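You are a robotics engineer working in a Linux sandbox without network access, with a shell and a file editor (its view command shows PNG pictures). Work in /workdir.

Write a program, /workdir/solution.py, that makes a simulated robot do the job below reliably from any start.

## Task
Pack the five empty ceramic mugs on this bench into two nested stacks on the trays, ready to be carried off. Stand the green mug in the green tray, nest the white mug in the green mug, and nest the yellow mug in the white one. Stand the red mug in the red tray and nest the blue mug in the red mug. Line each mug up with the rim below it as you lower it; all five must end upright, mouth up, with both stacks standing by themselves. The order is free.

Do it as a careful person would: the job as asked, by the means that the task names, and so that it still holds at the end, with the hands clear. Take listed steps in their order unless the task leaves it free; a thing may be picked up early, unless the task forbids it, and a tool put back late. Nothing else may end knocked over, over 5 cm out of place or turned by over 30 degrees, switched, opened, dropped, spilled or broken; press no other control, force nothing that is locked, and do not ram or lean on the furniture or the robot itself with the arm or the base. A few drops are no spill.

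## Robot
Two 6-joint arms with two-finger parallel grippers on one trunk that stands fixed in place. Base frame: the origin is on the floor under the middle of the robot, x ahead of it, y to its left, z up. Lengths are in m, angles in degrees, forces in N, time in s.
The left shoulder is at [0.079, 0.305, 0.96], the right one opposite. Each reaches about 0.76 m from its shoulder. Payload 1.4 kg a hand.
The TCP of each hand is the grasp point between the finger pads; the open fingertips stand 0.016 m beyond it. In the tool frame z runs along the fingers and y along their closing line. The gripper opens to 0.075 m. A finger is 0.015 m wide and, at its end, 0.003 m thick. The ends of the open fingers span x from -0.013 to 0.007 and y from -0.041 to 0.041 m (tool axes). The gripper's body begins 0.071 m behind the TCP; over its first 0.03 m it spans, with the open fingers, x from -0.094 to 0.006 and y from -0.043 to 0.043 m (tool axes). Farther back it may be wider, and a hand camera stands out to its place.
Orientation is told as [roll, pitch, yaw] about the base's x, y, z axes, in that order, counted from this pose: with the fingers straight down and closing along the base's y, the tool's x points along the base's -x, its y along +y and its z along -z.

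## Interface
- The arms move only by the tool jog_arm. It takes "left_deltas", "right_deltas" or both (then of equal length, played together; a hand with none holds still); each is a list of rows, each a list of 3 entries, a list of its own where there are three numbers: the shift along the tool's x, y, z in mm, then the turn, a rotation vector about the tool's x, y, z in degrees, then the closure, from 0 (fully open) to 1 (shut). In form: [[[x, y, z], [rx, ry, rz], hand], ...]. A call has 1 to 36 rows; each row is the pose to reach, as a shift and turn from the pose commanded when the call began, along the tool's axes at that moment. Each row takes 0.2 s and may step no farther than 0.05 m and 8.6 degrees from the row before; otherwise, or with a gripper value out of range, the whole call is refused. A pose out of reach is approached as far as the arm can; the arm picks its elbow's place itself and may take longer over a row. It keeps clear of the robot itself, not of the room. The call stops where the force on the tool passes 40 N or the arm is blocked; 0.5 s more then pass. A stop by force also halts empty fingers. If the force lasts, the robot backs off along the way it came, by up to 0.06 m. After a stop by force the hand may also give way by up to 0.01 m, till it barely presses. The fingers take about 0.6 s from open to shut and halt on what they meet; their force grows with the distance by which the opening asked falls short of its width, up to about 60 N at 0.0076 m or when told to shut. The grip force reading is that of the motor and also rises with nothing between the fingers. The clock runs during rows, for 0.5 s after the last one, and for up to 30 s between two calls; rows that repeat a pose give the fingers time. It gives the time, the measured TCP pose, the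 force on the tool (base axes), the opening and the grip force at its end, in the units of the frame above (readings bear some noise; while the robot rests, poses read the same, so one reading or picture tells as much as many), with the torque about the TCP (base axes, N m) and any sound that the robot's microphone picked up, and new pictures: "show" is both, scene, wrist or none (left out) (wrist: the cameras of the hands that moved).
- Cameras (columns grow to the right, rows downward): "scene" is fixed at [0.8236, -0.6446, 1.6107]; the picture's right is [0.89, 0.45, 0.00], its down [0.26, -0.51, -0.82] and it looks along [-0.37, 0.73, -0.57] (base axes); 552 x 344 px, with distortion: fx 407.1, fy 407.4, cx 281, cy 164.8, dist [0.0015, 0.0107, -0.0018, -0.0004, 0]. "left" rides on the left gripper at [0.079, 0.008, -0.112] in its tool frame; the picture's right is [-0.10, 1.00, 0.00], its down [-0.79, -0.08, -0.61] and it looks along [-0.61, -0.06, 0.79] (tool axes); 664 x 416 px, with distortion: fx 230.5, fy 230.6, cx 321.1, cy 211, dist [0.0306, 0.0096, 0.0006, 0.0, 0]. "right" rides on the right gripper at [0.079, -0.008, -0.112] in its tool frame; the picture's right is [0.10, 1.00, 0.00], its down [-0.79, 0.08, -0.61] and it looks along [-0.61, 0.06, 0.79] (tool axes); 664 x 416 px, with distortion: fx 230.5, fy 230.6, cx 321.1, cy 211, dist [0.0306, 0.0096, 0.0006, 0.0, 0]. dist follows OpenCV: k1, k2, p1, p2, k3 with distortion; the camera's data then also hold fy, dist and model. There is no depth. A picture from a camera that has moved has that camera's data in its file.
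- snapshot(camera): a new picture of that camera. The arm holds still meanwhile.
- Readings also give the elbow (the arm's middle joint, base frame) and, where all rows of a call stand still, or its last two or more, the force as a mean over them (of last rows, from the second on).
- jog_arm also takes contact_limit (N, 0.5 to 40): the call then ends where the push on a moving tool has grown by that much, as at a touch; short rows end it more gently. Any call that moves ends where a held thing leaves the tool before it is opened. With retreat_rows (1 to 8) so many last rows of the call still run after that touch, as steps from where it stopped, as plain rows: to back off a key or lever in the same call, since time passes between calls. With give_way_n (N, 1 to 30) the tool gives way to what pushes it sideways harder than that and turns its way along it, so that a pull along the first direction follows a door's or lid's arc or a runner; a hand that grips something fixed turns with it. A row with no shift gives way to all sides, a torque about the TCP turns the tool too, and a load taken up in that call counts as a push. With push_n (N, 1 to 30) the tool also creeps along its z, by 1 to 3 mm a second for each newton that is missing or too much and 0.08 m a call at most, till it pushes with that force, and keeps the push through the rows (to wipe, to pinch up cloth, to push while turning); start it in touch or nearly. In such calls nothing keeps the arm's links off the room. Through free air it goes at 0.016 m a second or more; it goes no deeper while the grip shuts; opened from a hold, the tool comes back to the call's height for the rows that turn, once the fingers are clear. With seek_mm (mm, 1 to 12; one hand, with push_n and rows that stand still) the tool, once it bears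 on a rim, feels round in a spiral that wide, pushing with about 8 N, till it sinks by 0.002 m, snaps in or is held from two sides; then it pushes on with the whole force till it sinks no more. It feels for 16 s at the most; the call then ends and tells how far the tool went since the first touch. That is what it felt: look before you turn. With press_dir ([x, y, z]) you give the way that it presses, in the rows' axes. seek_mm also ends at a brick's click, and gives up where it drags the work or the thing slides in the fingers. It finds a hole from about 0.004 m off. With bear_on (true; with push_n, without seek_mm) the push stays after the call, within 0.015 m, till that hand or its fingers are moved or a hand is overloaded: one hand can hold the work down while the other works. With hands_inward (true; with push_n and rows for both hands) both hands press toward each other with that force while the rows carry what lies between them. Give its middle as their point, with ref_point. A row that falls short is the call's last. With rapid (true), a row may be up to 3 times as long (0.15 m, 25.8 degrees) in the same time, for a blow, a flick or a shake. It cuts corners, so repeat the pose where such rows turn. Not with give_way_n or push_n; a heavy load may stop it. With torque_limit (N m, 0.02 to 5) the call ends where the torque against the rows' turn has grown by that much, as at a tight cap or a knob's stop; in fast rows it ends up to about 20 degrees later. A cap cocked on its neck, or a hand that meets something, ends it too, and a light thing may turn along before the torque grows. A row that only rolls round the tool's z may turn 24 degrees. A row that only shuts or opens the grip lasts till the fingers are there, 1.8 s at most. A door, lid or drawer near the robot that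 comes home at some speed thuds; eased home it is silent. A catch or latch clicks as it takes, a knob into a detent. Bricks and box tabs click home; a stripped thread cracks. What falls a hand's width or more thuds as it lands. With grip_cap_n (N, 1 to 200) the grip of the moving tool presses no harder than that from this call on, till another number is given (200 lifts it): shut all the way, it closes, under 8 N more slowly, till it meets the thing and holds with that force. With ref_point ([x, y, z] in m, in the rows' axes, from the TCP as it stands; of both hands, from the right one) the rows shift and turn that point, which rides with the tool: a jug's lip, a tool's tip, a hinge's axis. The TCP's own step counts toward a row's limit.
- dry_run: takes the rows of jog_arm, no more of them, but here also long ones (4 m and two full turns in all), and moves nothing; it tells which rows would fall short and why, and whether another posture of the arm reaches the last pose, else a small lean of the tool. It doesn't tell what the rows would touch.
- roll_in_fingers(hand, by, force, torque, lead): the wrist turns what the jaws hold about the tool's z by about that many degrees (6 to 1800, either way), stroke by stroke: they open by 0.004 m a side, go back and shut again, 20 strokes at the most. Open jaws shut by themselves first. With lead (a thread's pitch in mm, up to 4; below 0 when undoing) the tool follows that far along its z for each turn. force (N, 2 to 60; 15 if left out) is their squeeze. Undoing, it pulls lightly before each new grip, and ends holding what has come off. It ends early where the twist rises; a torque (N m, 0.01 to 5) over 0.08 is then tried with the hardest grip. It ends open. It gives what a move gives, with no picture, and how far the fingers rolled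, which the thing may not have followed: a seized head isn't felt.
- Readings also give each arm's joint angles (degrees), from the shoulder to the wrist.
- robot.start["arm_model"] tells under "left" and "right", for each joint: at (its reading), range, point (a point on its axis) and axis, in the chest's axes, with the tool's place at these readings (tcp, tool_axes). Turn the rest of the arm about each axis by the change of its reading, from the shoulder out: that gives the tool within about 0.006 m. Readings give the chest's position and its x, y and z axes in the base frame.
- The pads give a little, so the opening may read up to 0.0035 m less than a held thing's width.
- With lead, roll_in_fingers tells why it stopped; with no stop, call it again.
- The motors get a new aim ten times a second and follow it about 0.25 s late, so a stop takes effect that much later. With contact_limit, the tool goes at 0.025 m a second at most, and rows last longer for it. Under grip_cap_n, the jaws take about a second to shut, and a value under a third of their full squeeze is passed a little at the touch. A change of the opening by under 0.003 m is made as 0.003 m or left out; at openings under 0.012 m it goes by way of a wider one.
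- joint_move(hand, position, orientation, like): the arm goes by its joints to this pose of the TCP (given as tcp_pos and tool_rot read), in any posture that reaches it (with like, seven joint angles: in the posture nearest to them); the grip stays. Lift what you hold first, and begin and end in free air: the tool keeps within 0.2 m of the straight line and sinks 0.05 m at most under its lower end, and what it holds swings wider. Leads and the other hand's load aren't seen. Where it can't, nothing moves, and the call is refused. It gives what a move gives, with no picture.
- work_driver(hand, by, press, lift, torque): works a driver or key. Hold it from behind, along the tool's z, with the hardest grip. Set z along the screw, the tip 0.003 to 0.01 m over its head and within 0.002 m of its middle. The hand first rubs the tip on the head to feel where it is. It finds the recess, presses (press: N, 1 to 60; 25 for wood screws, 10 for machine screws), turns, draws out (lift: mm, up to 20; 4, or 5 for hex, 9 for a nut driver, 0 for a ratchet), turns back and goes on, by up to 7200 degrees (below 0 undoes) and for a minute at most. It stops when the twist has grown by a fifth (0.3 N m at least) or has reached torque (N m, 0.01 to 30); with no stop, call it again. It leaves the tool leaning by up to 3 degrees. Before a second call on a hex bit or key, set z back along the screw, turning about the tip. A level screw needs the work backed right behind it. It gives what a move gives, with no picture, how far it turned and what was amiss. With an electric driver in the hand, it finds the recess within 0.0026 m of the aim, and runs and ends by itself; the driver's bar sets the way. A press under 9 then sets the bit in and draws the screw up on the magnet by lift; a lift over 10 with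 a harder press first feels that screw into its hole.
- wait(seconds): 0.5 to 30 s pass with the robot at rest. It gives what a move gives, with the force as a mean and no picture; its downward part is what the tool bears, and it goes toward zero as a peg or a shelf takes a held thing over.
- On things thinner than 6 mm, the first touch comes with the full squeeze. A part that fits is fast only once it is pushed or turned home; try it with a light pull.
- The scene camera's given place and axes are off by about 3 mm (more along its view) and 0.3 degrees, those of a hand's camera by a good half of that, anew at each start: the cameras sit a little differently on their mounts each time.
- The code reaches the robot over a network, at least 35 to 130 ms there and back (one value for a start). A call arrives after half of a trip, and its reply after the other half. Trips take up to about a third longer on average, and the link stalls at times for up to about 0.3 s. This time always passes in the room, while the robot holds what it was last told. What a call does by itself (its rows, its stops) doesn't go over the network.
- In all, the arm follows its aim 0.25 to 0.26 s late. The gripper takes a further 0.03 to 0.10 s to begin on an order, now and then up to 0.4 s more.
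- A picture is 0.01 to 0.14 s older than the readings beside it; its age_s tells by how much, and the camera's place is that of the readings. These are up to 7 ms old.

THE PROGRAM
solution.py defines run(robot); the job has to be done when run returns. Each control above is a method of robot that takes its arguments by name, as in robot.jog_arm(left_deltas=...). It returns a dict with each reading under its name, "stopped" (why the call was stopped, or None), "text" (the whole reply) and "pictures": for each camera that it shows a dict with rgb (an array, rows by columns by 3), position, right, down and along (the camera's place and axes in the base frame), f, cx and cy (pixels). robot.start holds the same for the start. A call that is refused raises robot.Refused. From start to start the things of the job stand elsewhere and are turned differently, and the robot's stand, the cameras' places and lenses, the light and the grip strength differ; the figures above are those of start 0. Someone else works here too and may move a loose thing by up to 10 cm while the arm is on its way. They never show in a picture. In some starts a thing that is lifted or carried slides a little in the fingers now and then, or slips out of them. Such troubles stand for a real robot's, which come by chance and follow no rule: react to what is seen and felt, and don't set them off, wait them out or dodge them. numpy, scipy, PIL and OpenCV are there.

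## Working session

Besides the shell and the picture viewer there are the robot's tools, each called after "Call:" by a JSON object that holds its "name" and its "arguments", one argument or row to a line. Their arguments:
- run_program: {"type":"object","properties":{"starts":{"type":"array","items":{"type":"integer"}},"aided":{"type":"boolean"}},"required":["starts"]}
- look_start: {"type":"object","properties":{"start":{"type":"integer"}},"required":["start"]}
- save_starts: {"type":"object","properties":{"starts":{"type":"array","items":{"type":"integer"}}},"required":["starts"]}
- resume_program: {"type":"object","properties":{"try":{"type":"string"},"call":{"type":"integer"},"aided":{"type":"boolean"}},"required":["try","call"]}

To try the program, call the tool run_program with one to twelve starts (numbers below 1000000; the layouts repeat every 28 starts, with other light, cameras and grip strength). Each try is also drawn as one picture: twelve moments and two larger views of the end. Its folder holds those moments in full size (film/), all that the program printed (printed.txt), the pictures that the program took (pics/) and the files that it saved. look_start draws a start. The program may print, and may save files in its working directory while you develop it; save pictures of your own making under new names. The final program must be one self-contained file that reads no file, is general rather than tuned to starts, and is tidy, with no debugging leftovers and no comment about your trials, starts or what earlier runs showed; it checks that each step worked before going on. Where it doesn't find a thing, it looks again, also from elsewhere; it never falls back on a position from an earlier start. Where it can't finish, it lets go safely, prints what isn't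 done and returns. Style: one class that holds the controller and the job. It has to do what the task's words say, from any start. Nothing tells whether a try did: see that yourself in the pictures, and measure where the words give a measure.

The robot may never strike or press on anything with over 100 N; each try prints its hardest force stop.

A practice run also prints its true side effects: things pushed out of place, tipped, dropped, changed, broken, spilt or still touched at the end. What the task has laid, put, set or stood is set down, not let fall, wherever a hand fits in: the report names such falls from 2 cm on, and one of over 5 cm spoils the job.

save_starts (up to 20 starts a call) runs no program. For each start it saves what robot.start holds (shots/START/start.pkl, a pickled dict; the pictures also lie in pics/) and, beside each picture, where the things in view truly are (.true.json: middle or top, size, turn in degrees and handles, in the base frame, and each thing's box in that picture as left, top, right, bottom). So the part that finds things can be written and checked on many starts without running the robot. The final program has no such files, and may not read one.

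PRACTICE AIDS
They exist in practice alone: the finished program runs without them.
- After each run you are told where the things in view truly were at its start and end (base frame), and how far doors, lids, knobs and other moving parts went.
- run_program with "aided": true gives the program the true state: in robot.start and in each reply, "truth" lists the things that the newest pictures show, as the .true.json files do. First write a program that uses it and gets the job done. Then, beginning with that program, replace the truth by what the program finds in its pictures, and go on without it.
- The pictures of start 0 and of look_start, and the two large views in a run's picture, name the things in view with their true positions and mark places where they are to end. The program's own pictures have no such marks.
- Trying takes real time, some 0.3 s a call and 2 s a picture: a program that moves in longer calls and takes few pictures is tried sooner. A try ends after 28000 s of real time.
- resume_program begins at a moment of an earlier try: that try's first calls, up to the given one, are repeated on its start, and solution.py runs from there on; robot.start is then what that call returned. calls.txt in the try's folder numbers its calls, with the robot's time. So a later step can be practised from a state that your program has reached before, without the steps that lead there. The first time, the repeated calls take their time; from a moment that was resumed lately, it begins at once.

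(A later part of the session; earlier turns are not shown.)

View /workdir/dev/s.png

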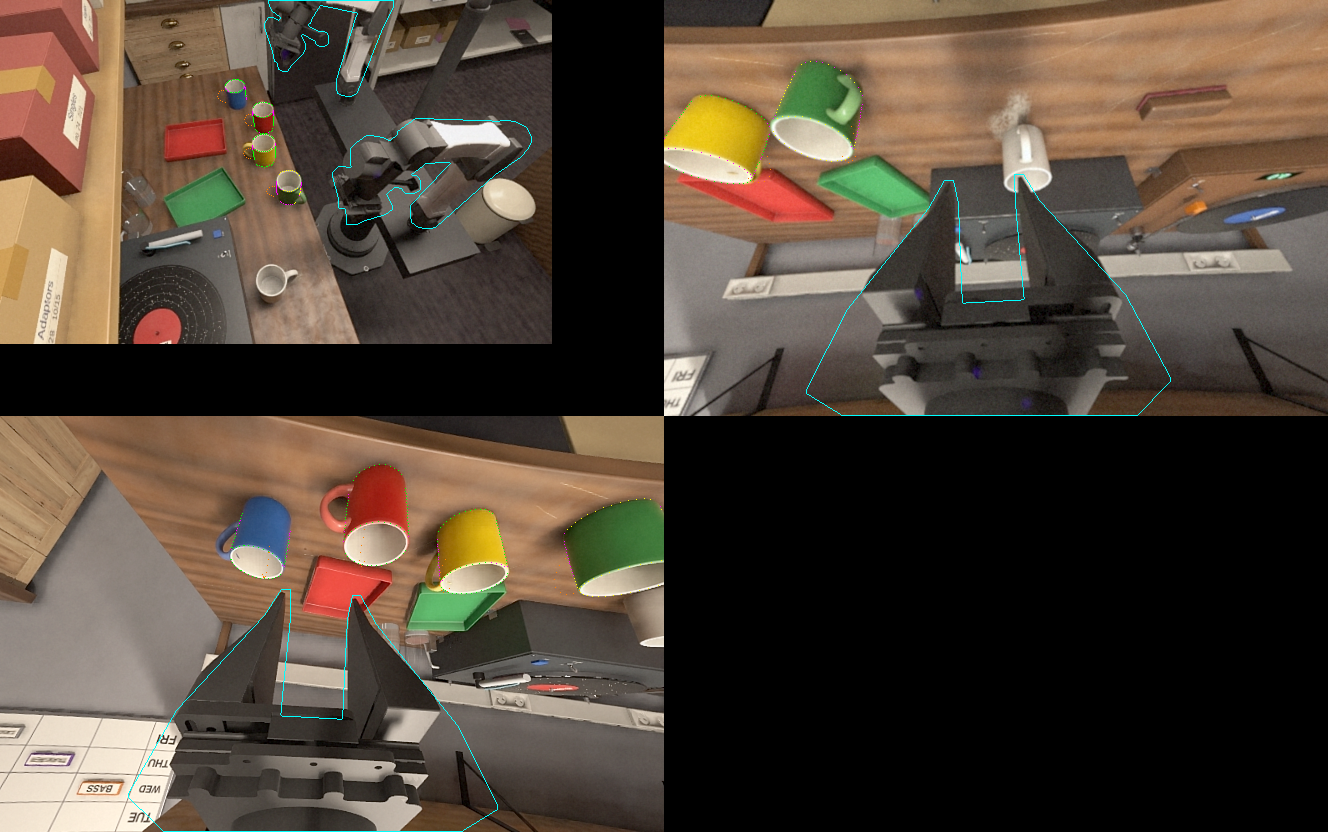

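```bash
cd /workdir && ls && wc -l src/* && cat dev/build.sh && cat src/a_geometry.py
```

```text
dev
old
pics
runs
shots
solution.py
src
start0
  294 src/a_geometry.py
  344 src/b_vision.py
  391 src/c_packer.py
  270 src/d_look.py
  294 src/e_job.py
 1593 total
cd /workdir; cat src/a_geometry.py <(printf '\n\n') src/b_vision.py <(printf '\n\n') src/c_packer.py src/d_look.py src/e_job.py $1 > solution.py; python3 -c "import ast;ast.parse(open('solution.py').read())"
"""Packs five mugs into two nested stacks on their trays.

The trays lie beyond the reach of a hand that points down, so each mug is carried by its handle,
with the hand pitched forward; a mug whose handle faces the wrong way is first turned by its rim.
The cameras find the things, measure how far each hand truly is from its readings, and line a
held mug up with the rim below it.

Lengths are in metres, angles in degrees. A pose is a 4 x 4 matrix in the base frame; most helpers
also take whole arrays of them. A mug's pose lies in the middle of its foot, with x to the handle.
"""
from itertools import product
from types import SimpleNamespace as Record

import cv2
import numpy as np
from scipy.spatial.transform import Rotation

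# The job: each arm builds one stack, bottom first, in the tray of the bottom mug's colour.
STACKS = {'left': ('green', 'white', 'yellow'), 'right': ('red', 'blue')}
MOST_STEPS, MOST_FAILURES = 48, 8  # carries in all, and setbacks with any one mug

# The things.
BENCH = 0.88
MUG_HEIGHT, RIM_RADIUS, FOOT_RADIUS = 0.095, 0.0392, 0.0373
SEAT_DEPTH = 0.0034
MUG_MIDDLE = np.array([0, 0, MUG_HEIGHT / 2])
MUG_HUB = np.array([0, 0, 0.03])  # a nested mug tips about this point
HANDLE = np.array([(0.047, 0, 0.081), (0.054, 0, 0.082), (0.062, 0, 0.079), (0.069, 0, 0.071),
                   (0.073, 0, 0.060), (0.071, 0, 0.047), (0.066, 0, 0.037), (0.059, 0, 0.027),
                   (0.050, 0, 0.020)])
TRAY_HALF, TRAY_HEIGHT, TRAY_FLOOR, TRAY_WALL = np.array([0.11, 0.08]), 0.03, 0.0035, 0.006
MACHINE_HEIGHT = 0.19
WOOD_HUE = 24
PAINTS = {'red': (0.8, 0.1, 0.08), 'yellow': (0.85, 0.7, 0.05), 'green': (0.15, 0.5, 0.15),
          'blue': (0.15, 0.3, 0.7), 'white': (0.8, 0.76, 0.72)}

# The hand, in the tool's axes. A finger is a wedge with sections (z, least x, thickness).
FINGER = np.array([(0.017, -0.013, 0.003), (-0.012, -0.038, 0.008), (-0.068, -0.094, 0.026)])
PALM = np.array(list(product((-0.094, 0.006), (-0.047, 0.047), (-0.09, -0.068))))
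CAMERA = np.array([0.084, 0, -0.118])
FULL_OPENING, OPEN, NARROW = 0.075, 0.042, 0.023
SOFTNESS = np.array([1.7, 1.8, 3.6, 14, 14, 14])  # joints' sag per metre of a mug's lever

X, Y, UP = np.eye(3)
DOWNWARD = np.diag([-1.0, 1.0, -1.0])


# ---------------------------------------------------------------- geometry

def length(vectors):
    return np.linalg.norm(vectors, axis=-1)


def unit(vectors):
    return vectors / (length(vectors)[..., None] + 1e-12)


def ramp(values, zero, one):
    return np.clip((values - zero) / (one - zero), 0, 1)


def wrap(angles):
    return (angles + 180) % 360 - 180


def heading(vectors):
    return np.degrees(np.arctan2(vectors[..., 1], vectors[..., 0]))


def toward(angles):
    angles = np.radians(angles)
    return np.stack([np.cos(angles), np.sin(angles), 0 * angles], -1)


def turn(axis, angles=1.0):
    """Rotation matrices about an axis, by the angles times the axis' length."""
    vectors = np.radians(np.asarray(angles, float)[..., None] * axis)
    size = length(vectors)[..., None, None]
    skew = np.cross(np.eye(3), unit(vectors)[..., None, :])
    return np.eye(3) + np.sin(size) * skew + (1 - np.cos(size)) * skew @ skew


def turn_vector(matrices):
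    return Rotation.from_matrix(matrices).as_rotvec(degrees=True)


def frame(position=np.zeros(3), axes=np.eye(3)):
    position = np.asarray(position, float)
    poses = np.zeros(np.broadcast_shapes(position.shape[:-1], axes.shape[:-2]) + (4, 4))
    poses[..., :3, :3], poses[..., :3, 3], poses[..., 3, 3] = axes, position, 1
    return poses


def upright(position, yaw):
    return frame(position, turn(UP, yaw))


def pitched(position, azimuth, pitch):
    """Tool poses with the closing line level and the fingers pitched from straight down."""
    return frame(position, turn(UP, azimuth) @ turn(-Y, pitch) @ DOWNWARD)


def origin(poses):
    return poses[..., :3, 3]


def yaw_of(poses):
    return heading(poses[..., :3, 0])


def tilt_of(poses):
    return np.degrees(np.arccos(np.clip(poses[..., 2, 2], -1, 1)))


def shifted(poses, shift):
    return frame(shift) @ poses


def to_world(poses, points):
    return points @ np.swapaxes(poses[..., :3, :3], -1, -2) + origin(poses)[..., None, :]


def to_local(pose, points):
    return (points - origin(pose)) @ pose[:3, :3]


def distance(start, goal):
    """The way and the angle between poses."""
    trace = (start[..., :3, :3] * goal[..., :3, :3]).sum((-1, -2))
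    angle = np.degrees(np.arccos(np.clip(trace / 2 - 0.5, -1, 1)))
    return length(origin(goal) - origin(start)), angle


def grid(*ranges):
    """All combinations of the values, as one flat array for each range."""
    return [values.ravel() for values in np.meshgrid(*ranges, indexing='ij')]


def ring(radius, height, angles):
    return radius * toward(np.asarray(angles, float)) + height * UP


def outside(*excess):
    """Signed distance from a box-like solid, given how far a point lies beyond each face pair."""
    return (np.sqrt(sum(np.maximum(e, 0) ** 2 for e in excess))
            + np.minimum(np.maximum.reduce(excess), 0))


def lies(mug):
    return tilt_of(mug.pose) > 65


def seat_in(pose):
    """Where the foot of a mug belongs in the mug that has this pose."""
    return to_world(pose, np.array([[0, 0, MUG_HEIGHT - SEAT_DEPTH]]))[0]


def in_tray(pose, points, margin=0.0):
    return (abs(to_local(pose, points)[..., :2]) < TRAY_HALF - margin).all(-1)


def gap_to_body(pose, points):
    x, y, z = np.moveaxis(to_local(pose, points), -1, 0)
    return outside(np.hypot(x, y) - RIM_RADIUS, abs(z - MUG_HEIGHT / 2) - MUG_HEIGHT / 2)


def gap_to_handle(pose, points):
    x, y, z = np.moveaxis(to_local(pose, points), -1, 0)
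    return outside(abs(x - 0.057) - 0.02, abs(y) - 0.007, abs(z - 0.051) - 0.035)


def gap_to_walls(pose, points):
    x, y, z = np.moveaxis(to_local(pose, points), -1, 0)
    across = outside(abs(x) - TRAY_HALF[0], abs(y) - TRAY_HALF[1])
    return outside(abs(across + TRAY_WALL / 2) - TRAY_WALL / 2, z - TRAY_HEIGHT)


MUG_SKIN = np.vstack([ring(RIM_RADIUS, z, np.arange(0, 360, 30)) for z in (0, 0.045, MUG_HEIGHT)]
                     + [(HANDLE - 0.05 * UP) * 1.07 + 0.05 * UP + y * Y for y in (-0.007, 0.007)])
TRAY_CORNERS = np.array(list(product(*zip(-TRAY_HALF, TRAY_HALF), (0, TRAY_HEIGHT))))
SPINS = wrap(np.arange(0, 360, 3.0))
SWERVES = (0, 25, -25)  # how far the hands turn outward for a first, second and third look round


# ---------------------------------------------------------------- the arms

def make_arm(name, model, chest):
    """Lengths and limits of one arm, from the robot's own model of it."""
    points, angles = np.array(model['point']) + chest, np.array(model['at'])
    tcp, axes = np.array(model['tcp']) + chest, np.array(model['tool_axes'])
    forearm = points[4] - points[3]
    arm = Record(
        name=name, moving=[0, 1, 3, 4, 5, 6], zero=np.array([0, 0, 0, 0, 90, 0]),
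        base=np.array([*points[0, :2], points[1, 2]]), offset=length((points[1] - points[0])[:2]),
        upper=length(points[3] - points[1]), fore=length(forearm),
        crank=angles[1] + angles[3] - np.degrees(np.arccos(unit(forearm)[2])),
        link=abs((points[5] - points[4]) @ np.cross(model['axis'][4], model['axis'][5])),
        hand=np.array([(tcp - points[6]) @ axes[0], 0, (tcp - points[5]) @ axes[2]]))
    signs = np.array([-1, 1, 1, 1, -1, -1] if name == 'left' else [1] * 6)
    limits = (np.array(model['range'])[arm.moving] - arm.zero[:, None]) * signs[:, None]
    arm.low, arm.high = limits.min(1), limits.max(1)
    return arm


def linkage(arm, joints):
    """Shoulder, elbow, wrist, the hand's pivot and the tool's pose at these joint angles."""
    yaw, lean, bend, nod, swing, roll = np.moveaxis(joints, -1, 0)

    def along(angle):
        angle = np.radians(angle)[..., None]
        return np.sin(angle) * toward(yaw) + np.cos(angle) * UP

    shoulder = arm.base + arm.offset * toward(yaw)
    elbow = shoulder + arm.upper * along(lean)
    wrist = elbow + arm.fore * along(lean + bend - arm.crank)
    pivot = wrist + arm.link * along(lean + bend + nod)
    axes = (turn(UP, yaw) @ turn(Y, lean + bend + nod - 180) @ turn(-X, swing) @ DOWNWARD
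            @ turn(UP, roll))
    return shoulder, elbow, wrist, pivot, frame(pivot + axes @ arm.hand, axes)


def tool_pose(arm, joints):
    return linkage(arm, joints)[-1]


def solve(arm, poses):
    """Joint angles for tool poses; beyond its reach the arm comes out stretched."""
    axes = poses[..., :3, :3]
    pivot = origin(poses) - axes @ arm.hand - arm.base
    yaw = heading(pivot)
    ahead, aside = ((toward(a)[..., None, :] @ axes)[..., 0, :] for a in (yaw, yaw + 90))
    pitch = np.arctan2(ahead[..., 2], axes[..., 2, 2]) % (2 * np.pi)
    swing = -np.arcsin(np.clip(aside[..., 2], -1, 1))
    roll = np.arctan2(aside[..., 0], aside[..., 1])
    out = length(pivot[..., :2]) - arm.offset - arm.link * np.sin(pitch)
    rise = pivot[..., 2] - arm.link * np.cos(pitch)
    cosine = (out ** 2 + rise ** 2 - arm.upper ** 2 - arm.fore ** 2) / (2 * arm.upper * arm.fore)
    fold = np.arccos(np.clip(cosine, -1, 1))
    lean = np.arctan2(out, rise) - np.arctan2(arm.fore * np.sin(fold),
                                              arm.upper + arm.fore * np.cos(fold))
    bend = fold + np.radians(arm.crank)
    return np.degrees(np.stack([np.radians(yaw), lean, bend, pitch - lean - bend, swing, roll], -1))


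def slack(arm, poses):
    """How many degrees the poses leave to the nearest joint limit or to a stretched elbow."""
    joints = solve(arm, poses)
    return np.minimum(np.minimum(joints - arm.low, arm.high - joints).min(-1) - 4,
                      (joints[..., 2] - arm.crank - 14) / 2)


def sag(arm, joints, centre):
    """How far the joints give under a mug whose centre lies there in the tool's axes."""
    nudged = tool_pose(arm, joints[..., None, :] + 0.01 * np.eye(7, 6))
    heights = to_world(nudged, centre[None])[..., 0, 2]
    return -SOFTNESS * np.degrees(heights[..., :6] - heights[..., 6:]) / 0.01


def finger_corners(opening, sections):
    return np.array([[[(x, side * (opening / 2 + y), z) for x in (back, 0.006) for y in (0, thick)]
                      for z, back, thick in sections] for side in (-1, 1)])


def rods(arm, joints):
    """The arm, from the shoulder to the hand's camera, as rods: one end, other end, radius."""
    shoulder, elbow, wrist, pivot, pose = linkage(arm, joints)
    side = toward(joints[..., 0] + 90)
    crank = elbow + 0.06 * np.cross(unit(wrist - elbow), side) + 0.015 * unit(wrist - elbow)
    crest = pivot + 0.07 * np.cross(unit(pivot - wrist), side) - 0.012 * unit(pivot - wrist)
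    motor, stem, camera = np.moveaxis(
        to_world(pose, np.array([(-0.044, 0, -0.11), (-0.02, 0, -0.125), CAMERA])), -2, 0)
    return [(shoulder, elbow, 0.04), (elbow, crank, 0.04), (crank, wrist, 0.038),
            (wrist, pivot, 0.035), (pivot, crest, 0.038), (pivot, motor, 0.034),
            (stem, camera, 0.007), (camera, camera, 0.017)]


def arm_skin(arm, joints, opening):
    """Balls (centres, radii) that fill the hand and the forearm."""
    heights = np.linspace(FINGER[-1, 0], FINGER[0, 0], 6)
    corners = finger_corners(opening, np.stack(
        [np.interp(heights, FINGER[::-1, 0], column) for column in FINGER[::-1].T], 1))
    middles = (corners[:, :, 1] + corners[:, :, 3]) / 2
    hand = np.vstack([corners.reshape(-1, 3), middles.reshape(-1, 3), PALM])
    centres, radii = [to_world(tool_pose(arm, joints), hand)], [np.zeros(len(hand))]
    shares = np.linspace(0, 1, 4)[:, None]
    for start, end, radius in rods(arm, joints)[2:]:
        centres.append(start[..., None, :] + shares * (end - start)[..., None, :])
        radii.append(np.full(len(shares), radius))
    return np.concatenate(centres, -2), np.concatenate(radii)


def gap_to_rod(start, end, radius, points):
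    share = np.clip((points - start) @ (end - start) / (length(end - start) ** 2 + 1e-9), 0, 1)
    return length(points - start - share[..., None] * (end - start)) - radius
```

```bash
cd /workdir && cat src/b_vision.py
```

```text
# ---------------------------------------------------------------- pictures

def colour_maps(rgb):
    """For each colour, how much every pixel looks like it (0 to 1)."""
    smooth = cv2.cvtColor(cv2.GaussianBlur(rgb, (0, 0), 0.7), cv2.COLOR_RGB2HSV)
    hue, saturation, value = np.moveaxis(smooth, -1, 0)
    aside = saturation * np.sin(np.radians(hue - WOOD_HUE))

    def shade(middle, near, far):
        return ramp(abs(wrap(hue - middle)), far, near) * ramp(value, 0.04, 0.09)

    return {'red': shade(0, 18, 26) * ramp(aside, -0.09, -0.16) * ramp(saturation, 0.35, 0.5),
            'yellow': shade(46, 14, 22) * ramp(aside, 0.11, 0.18) * ramp(saturation, 0.35, 0.5),
            'green': shade(120, 42, 54) * ramp(saturation, 0.16, 0.3),
            'blue': shade(235, 35, 60) * ramp(saturation, 0.14, 0.3),
            'white': ramp(saturation, 0.48, 0.24) * ramp(value, 0.16, 0.3),
            'wood': shade(WOOD_HUE, 10, 16) * ramp(saturation, 0.2, 0.3) * ramp(value, 0.1, 0.16)}


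def make_view(picture):
    axes = np.array([picture['right'], picture['down'], picture['along']]).T
    rgb = picture['rgb'].astype(np.float32) / 255
    return Record(pose=frame(picture['position'], Rotation.from_matrix(axes).as_matrix()),
                  focal=np.array([picture['f'], picture.get('fy', picture['f'])]),
                  centre=np.array([picture['cx'], picture['cy']]),
                  distortion=picture.get('dist', np.zeros(5)), rgb=rgb, maps=colour_maps(rgb),
                  hub=np.zeros(3), strays={}, free_depth=np.full(rgb.shape[:2], 9, np.float32))


def to_pixels(view, local):
    """Where points that are given in the camera's axes appear in its picture."""
    x, y = np.moveaxis(np.clip(local[..., :2] / np.maximum(local[..., 2:], 1e-4), -3, 3), -1, 0)
    k1, k2, p1, p2, k3 = view.distortion
    r = x * x + y * y
    gain = 1 + r * (k1 + r * (k2 + r * k3))
    return view.centre + view.focal * np.stack([x * gain + 2 * p1 * x * y + p2 * (r + 2 * x * x),
                                                y * gain + 2 * p2 * x * y + p1 * (r + 2 * y * y)], -1)


def project(view, points):
    return to_pixels(view, to_local(view.pose, points))


def sample(image, pixels):
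    table = pixels.reshape(len(pixels), -1, 2).astype(np.float32)
    values = cv2.remap(image, table, None, cv2.INTER_LINEAR)
    return values.reshape(pixels.shape[:-1] + image.shape[2:])


def probe(view, points):
    """The points' pixels, and whether each is in the picture and not behind the robot."""
    local = to_local(view.pose, points)
    pixels = to_pixels(view, local)
    return pixels, (local[..., 2] > 0.02) & (sample(view.free_depth, pixels) > local[..., 2])


def silhouette(view, corners, margin):
    """Ones where a convex solid appears in the picture, and so many pixels around it."""
    patch = np.zeros_like(view.free_depth)
    cv2.fillConvexPoly(patch, cv2.convexHull(project(view, corners).round().astype(np.int32)), 1)
    return cv2.dilate(patch, np.ones((2 * margin + 1, 2 * margin + 1)))


def cover(view, corners):
    """Marks what a convex part of the robot hides in the picture."""
    depth = np.float32(to_local(view.pose, corners)[:, 2].min())
    if depth > 0.015:
        view.free_depth[(silhouette(view, corners, 2) > 0) & (view.free_depth > depth)] = depth


# ---------------------------------------------------------------- finding things by their colours

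# Probes of a mug that is seen from +x: on its body, all round it, and in its mouth.
ON_BODY = np.vstack([ring(0.037, z, (-55, -25, 25, 55)) for z in (0.012, 0.035, 0.06, 0.083)])
OFF_BODY = np.vstack([ring(0.047, z, (-90, 90)) for z in (0.009, 0.035, 0.06, 0.086)]
                     + [ring(0.047, -0.007, (-30, 0, 30)), ring(0.047, 0.103, (150, 180, 210))])
IN_MOUTH = ring(0.024, MUG_HEIGHT, np.arange(0, 360, 60))

# Probes of a tray: along each wall, and the way in which that wall faces.
WALL_NORMALS = np.repeat(toward(np.arange(0, 360, 90)), 7, 0)
WALL_POINTS = (WALL_NORMALS + np.tile(np.linspace(-0.85, 0.85, 7), 4)[:, None]
               * np.cross(UP, WALL_NORMALS)) * [*TRAY_HALF, 0]


def mug_probes(poses, eye):
    """Points that show a mug's colour, points that do not, and points that show its inside;
    also the sine of the angle from which the eye looks into the mouth."""
    sight = ((eye - origin(poses))[:, None] @ poses[:, :3, :3])[:, 0] - MUG_HEIGHT * UP
    facing = poses @ upright(np.zeros(3), heading(sight))
    around = OFF_BODY * np.ones((len(poses), 1, 1))
    around[sight[:, 2] < -MUG_HEIGHT / 2, :, 0] *= -1
    return [to_world(facing, points) for points in (ON_BODY, around, IN_MOUTH)], unit(sight)[:, 2]


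def tray_probes(poses, eye):
    """Points just inside and just outside a tray's outline."""
    walls, normals = to_world(poses, WALL_POINTS), WALL_NORMALS @ np.swapaxes(poses[:, :3, :3], 1, 2)
    far = (((eye - walls) * normals).sum(-1) < 0)[..., None]
    edge, outward = walls + far * TRAY_HEIGHT * UP, 0.003 * (normals + np.where(far, UP, -UP))
    return [edge - outward, edge + outward], None


def likeness(view, thing, groups, steepness):
    """How well the picture shows a thing at its probes: 1 at best, 0 where it is not in view."""
    def mean(image, group):
        pixels, seen = probe(view, groups[group])
        return (sample(image, pixels) * seen).mean(1), seen.mean(1)

    own = view.maps[thing.colour]
    on, seen = mean(own, 0)
    if not thing.is_mug:
        return on - 0.3 * (seen - on) - 1.2 * mean(own, 1)[0]
    stray = view.strays.get(thing.colour, own)
    apart = mean(stray, 0)[0]
    body = apart - 1.2 * mean(stray, 1)[0] - 0.3 * ramp(abs(steepness), 0.97, 0.85) * (seen - on)
    if thing.colour == 'white':
        # Its outside may mirror the wood, but its inside is always pale.
        pale, seen = mean(own, 2)
        mouth, weight = mean(stray, 2)[0] - (seen - pale), 0.6 * ramp(steepness, 0.15, 0.6)
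        return (1 - weight) * body + weight * (mouth - mean(stray, 1)[0])
    # Against a tray of its own colour, a mug shows mainly by its white inside.
    pale, seen = mean(view.maps['white'] - own, 2)
    return body + 0.6 * ramp(steepness, 0.15, 0.35) * np.minimum(pale - 0.4 * seen, on - apart)


def discount(view, things):
    """Notes how much of each colour shows apart from the trays and the other mugs' insides."""
    view.strays = dict(view.maps)
    for thing in things:
        colour, corners = ('white', MUG_SKIN[:36]) if thing.is_mug else (thing.colour, TRAY_CORNERS)
        corners = to_world(thing.pose, corners)
        if thing.colour != 'white' and to_local(view.pose, corners)[:, 2].min() > 0.015:
            view.strays[colour] = view.strays[colour] * (1 - 0.85 * silhouette(view, corners, 2))


def match(views, thing, poses):
    return np.concatenate([
        sum(likeness(view, thing, *thing.probes(batch, origin(view.pose))) for view in views)
        for batch in np.array_split(poses, 1 + len(poses) // 4000)])


def likeliest(views, thing, poses, count, least):
    """Up to so many poses, unlike each other, that match the pictures better than the least."""
    scores, picks = match(views, thing, poses), []
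    while len(picks) < count and scores.max() > least:
        picks.append(poses[scores.argmax()])
        way, angle = distance(picks[-1], poses)
        scores[(way < 0.03) & (angle < 25)] = least
    return picks


def scatter(pose, spans, step, yaws=(0,)):
    """A pose, shifted over a level grid and turned about the vertical."""
    x, y, yaw = grid(*(step * np.arange(-(span // step), span // step + 1) for span in spans), yaws)
    return upright(origin(pose) + np.stack([x, y, 0 * x], 1), yaw) @ frame(-origin(pose)) @ pose


def tipped(pose, pivot, turns, shifts):
    """A pose, turned about a point by each of the rotation vectors and moved by each shift."""
    changes = frame(pivot + shifts[:, None], turn(turns)).reshape(-1, 4, 4)
    return changes @ frame(-pivot) @ pose


def leanings(pose, step):
    """A mug's pose, tipped every way by up to 60 degrees and shifted every way by a step."""
    x, y = grid(*[np.arange(-60, 61, 6)] * 2)
    turns = np.stack([x, y, 0 * x], 1)[np.hypot(x, y) < 61]
    return pose @ tipped(np.eye(4), MUG_HUB, turns, np.stack(grid(*[(-step, 0, step)] * 3), 1))


def register(view, things, span):
    """Turns a camera, by up to that many degrees, till its picture shows the things in place."""
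    for steps in (np.linspace(-span, span, 13), np.linspace(-span, span, 7) / 6):
        turns = turn(np.stack(grid(steps, steps, steps[::3] / 2), 1))
        back = view.pose @ np.linalg.inv(frame(axes=turns)) @ np.linalg.inv(view.pose)
        scores = -0.02 * length(turn_vector(turns)) / span
        for thing in things:
            groups, steepness = thing.probes(thing.pose[None], origin(view.pose))
            scores += likeness(view, thing, [to_world(back, group[0]) for group in groups], steepness)
        view.pose = view.pose @ frame(axes=turns[scores.argmax()])


def handle_votes(view, mug, pose, hidden):
    """For each way the handle might point, how much of it shows there: a band of the mug's colour
    that stands out from what lies at both of its sides."""
    poses = pose @ upright(np.zeros(3), SPINS)
    points = to_world(poses, HANDLE)
    sight = unit(origin(view.pose) - points)
    across = unit(np.cross(np.gradient(points, axis=1), sight))
    half = np.hypot(0.0045, 0.006 * (across * poses[:, None, :3, 1]).sum(-1))
    pixels, seen = probe(view, points)
    edge = project(view, points + half[..., None] * across) - pixels
    ways = np.linspace(0.005, 0.12, 16)[:, None, None, None]
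    seen &= (gap_to_body(pose, points + ways * sight).min(0) > 0) & ~hidden(view, points, mug)
    tones, paint, band = np.sqrt(view.rgb), unit(np.sqrt(PAINTS[mug.colour])), 0
    for shift in (-1, 0, 1):
        middle = pixels + shift * (0.15 * edge + 0.6 * unit(edge))
        inner, outer = (np.array([sample(tones, middle + side * way) for side in (-1, 1)])
                        for way in (0.7 * edge - unit(edge), 1.2 * edge + 1.7 * unit(edge)))
        tinted = (length(unit(outer) - paint) - length(unit(inner) - paint)).min(0)
        own = np.maximum(sample(view.maps[mug.colour], middle), ramp(tinted, 0.015, 0.07))
        alike = ramp(unit(outer - inner).prod(0).sum(-1), 0, 0.6)
        band = np.maximum(band, own * alike * ramp(length(outer - inner).min(0), 0.025, 0.12))
    before_body = gap_to_body(pose, points - ways * sight).min(0) < 0.003
    return ((band - np.where(before_body, 0.2, 0.3)) * seen).mean(1)


# ---------------------------------------------------------------- measuring things by their edges

SIDE, FOOT, LIP, GLAZE = range(4)


def mug_outline(eye):
    """The edges of a mug for an eye in its axes: points, their outward normals and their kinds."""
    heights = np.linspace(0.008, 0.088, 17)
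    radii = np.interp(heights, (0, 0.05), (FOOT_RADIUS, RIM_RADIUS))
    edges = []
    for side in (-1, 1):
        out = toward(heading(eye) + side * np.degrees(np.arccos(radii / max(length(eye[:2]), 0.04))))
        edges.append((out * radii[:, None] + heights[:, None] * UP, out, SIDE))
    out = toward(heading(eye) + np.arange(-175, 180, 10))
    for kind, radius, height, fillet in ((FOOT, FOOT_RADIUS - 0.004, 0.004, 0.004),
                                         (LIP, RIM_RADIUS - 0.002, MUG_HEIGHT - 0.002, 0.002),
                                         (GLAZE, 0.0385, 0.0938, 0)):
        centres = out * radius + height * UP
        level, above = ((eye - centres) * out).sum(1), eye[2] - height
        normals = unit(abs(level)[:, None] * UP - (above * np.sign(level))[:, None] * out)
        normals *= -1 if kind == FOOT else 1
        outer = (level > 0) & (above > 0.08 * level) if kind == GLAZE else (normals * out).sum(1) > 0
        shows = outer & (abs(normals[:, 2]) > 0.3)
        edges.append(((centres + fillet * normals)[shows], normals[shows], kind))
    points, normals = (np.vstack([edge[i] for edge in edges]) for i in (0, 1))
    return points, normals, np.concatenate([np.full(len(edge[0]), edge[2]) for edge in edges])


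def tray_outline(eye):
    """The same for a tray: the top of its far walls and the bottom of its near ones."""
    far = (((eye - WALL_POINTS) * WALL_NORMALS).sum(1) < 0)[:, None]
    points = WALL_POINTS + far * TRAY_HEIGHT * UP
    normals = unit(np.cross(eye - points, np.cross(UP, WALL_NORMALS)))
    return points, normals * np.sign((normals * WALL_NORMALS).sum(1))[:, None], np.full(len(far), SIDE)


def find_edges(view, thing, reach, hidden):
    """Seeks a thing's edges within about that distance of where they are expected.

    Gives the expected points that are in view, how a shift of each would move it across its edge,
    how far off the edge was found (both in shares of the reach), and how clear it was (0 to 1).
    """
    eye = to_local(thing.pose, origin(view.pose))
    points, normals, kinds = thing.outline(eye)
    points, normals = to_world(thing.pose, points), normals @ thing.pose[:3, :3].T
    pixels, seen = probe(view, points)
    seen[seen] = ~hidden(view, points[seen], thing)
    points, normals, kinds, pixels = points[seen], normals[seen], kinds[seen], pixels[seen]
    if not seen.any():
        return points, points, np.zeros(0), np.zeros(0)
    depth = to_local(view.pose, points)[:, 2:]
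    reach = max(2, reach * (150 + view.focal[0] / max(depth.mean(), 0.12)))
    rates = (project(view, points[:, None] + 1e-4 * np.eye(3)) - pixels[:, None]) / 1e-4
    along = unit(np.einsum('ni,nij->nj', np.cross(normals, points - origin(view.pose)), rates))
    across = along[:, ::-1] * [1, -1]
    across *= np.sign(np.einsum('ni,nij,nj->n', normals, rates, across))[:, None]
    steps = np.arange(-round(reach) - 2.5, round(reach) + 2.6, 0.5)
    lines = pixels[:, None] + steps[:, None] * across[:, None]
    rgb = sum(sample(view.rgb, lines + k * along[:, None]) for k in (-1, 0, 1)) / 3
    change = (rgb[:, 2:] - rgb[:, :-2])[:, 4:-4]
    own, pale = (sample(view.maps[colour], lines) for colour in (thing.colour, 'white'))
    free = sample(view.free_depth, lines) > depth
    strength, fitting = length(change), own[:, 1:-9] * (1 - 0.6 * own[:, 9:-1])
    # From above, the lip is a thin line that is brighter than what lies round it.
    bright = (kinds == LIP) & (eye[2] > MUG_HEIGHT), (kinds == GLAZE) & (thing.colour == 'white')
    for rows, sign, paleness in zip(bright, (-1, 1), (pale[:, 4:-6], pale[:, 6:-4])):
        strength[rows] = np.maximum(sign * change[rows].sum(2) / 3 ** 0.5, 0)
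        fitting[rows] = np.maximum(paleness[rows], 0.5)
    peak = np.zeros(strength.shape, bool)
    peak[:, 1:-1] = (strength[:, 1:-1] >= strength[:, :-2]) & (strength[:, 1:-1] >= strength[:, 2:])
    steps = steps[5:-5]
    score = np.sqrt(strength) * fitting * peak * free[:, 3:-7] * free[:, 7:-3]
    rows = np.arange(len(points))
    best = np.clip((score * np.exp(-0.5 * (steps / reach) ** 2)).argmax(1), 1, len(steps) - 2)
    before, at, after = (strength[rows, best + k] for k in (-1, 0, 1))
    offsets = steps[best] + np.clip((before - after) / np.minimum(before - 2 * at + after, -1e-6),
                                    -1, 1) / 4
    return (points, np.einsum('nj,nij->ni', across, rates) / reach, offsets / reach,
            ramp(score[rows, best], 0.06, 0.25))


def leeway(level, vertical=1e-5, tilt=1e-3, spin=1e-3):
    """How far a fit may shift a camera or a thing, and how far it may turn it."""
    return np.array([level, level, vertical, tilt, tilt, spin])


def pivot(part):
    return to_world(part.pose, part.hub[None])[0]


def surprise(thing, pose):
    """How unlike a thing's pose another one is, from 0 to 1."""
    way, angle = distance(thing.pose @ frame(thing.hub), pose @ frame(thing.hub))
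    return min(way / 0.035 + angle / 60, 1)


def shows(thing, share):
    """Whether the last fit found that share of a thing's edges, as far as they were in view."""
    return thing.pose is not None and thing.found >= share * (thing.in_view - 4)


def fit_edges(views, things, hidden):
    """Shifts and turns cameras and things, each as far as its leeway allows, till the edges agree;
    a held mug also goes along with its hand's camera. Leaves each the leeway that remains, notes
    how many of a thing's edge points are in view and how many were found, and rates the outcome."""
    parts = views + things
    stiffness = np.concatenate([part.leeway for part in parts]) ** -2.0
    moved = np.zeros(stiffness.size)
    carriers = {j: i for (i, view), (j, thing) in product(enumerate(views), enumerate(parts))
                if view.arm and view.arm.held is thing}
    for reach in (0.018, 0.012, 0.007, 0.004, 0.002, 0.001):
        blocks = []
        for j, thing in enumerate(things, len(views)):
            thing.in_view = thing.found = 0
            for i, view in enumerate(views):
                points, rates, offsets, clarity = find_edges(view, thing, reach, hidden)
                slopes = np.zeros((len(points), len(parts), 6))
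                for k, sign in [(j, 1), (i, -1)] + [(carriers.get(j), 1)] * (j in carriers):
                    levers = np.radians(points - pivot(parts[k]))
                    slopes[:, k] += sign * np.hstack([rates, np.cross(levers, rates)])
                blocks.append((slopes.reshape(-1, moved.size), offsets, clarity))
                thing.in_view += len(points)
                thing.found += (clarity * ramp(abs(offsets), 0.7, 0.3)).sum()
        slopes, offsets, clarity = (np.concatenate(column) for column in zip(*blocks))
        step = np.zeros_like(moved)
        for scale in (2, 1, 0.7, 0.5, 0.35, 0.35):
            weights = 4 * clarity / (1 + ((offsets - slopes @ step) / scale) ** 2) ** 2
            spread = np.linalg.inv(slopes.T @ (slopes * weights[:, None]) + np.diag(stiffness))
            step = spread @ (slopes.T @ (weights * offsets) - stiffness * moved)
        moved += step
        changes = [frame(pivot(part) + change[:3], turn(change[3:])) @ frame(-pivot(part))
                   for part, change in zip(parts, step.reshape(-1, 6))]
        for j, part in enumerate(parts):
            part.pose = (changes[carriers[j]] if j in carriers else np.eye(4)) @ changes[j] @ part.pose
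    for part, rest in zip(parts, np.sqrt(np.diag(spread)).reshape(-1, 6)):
        part.leeway = rest
    return sum(thing.found - 0.25 * thing.in_view for thing in things) - stiffness @ moved ** 2 / 2
```

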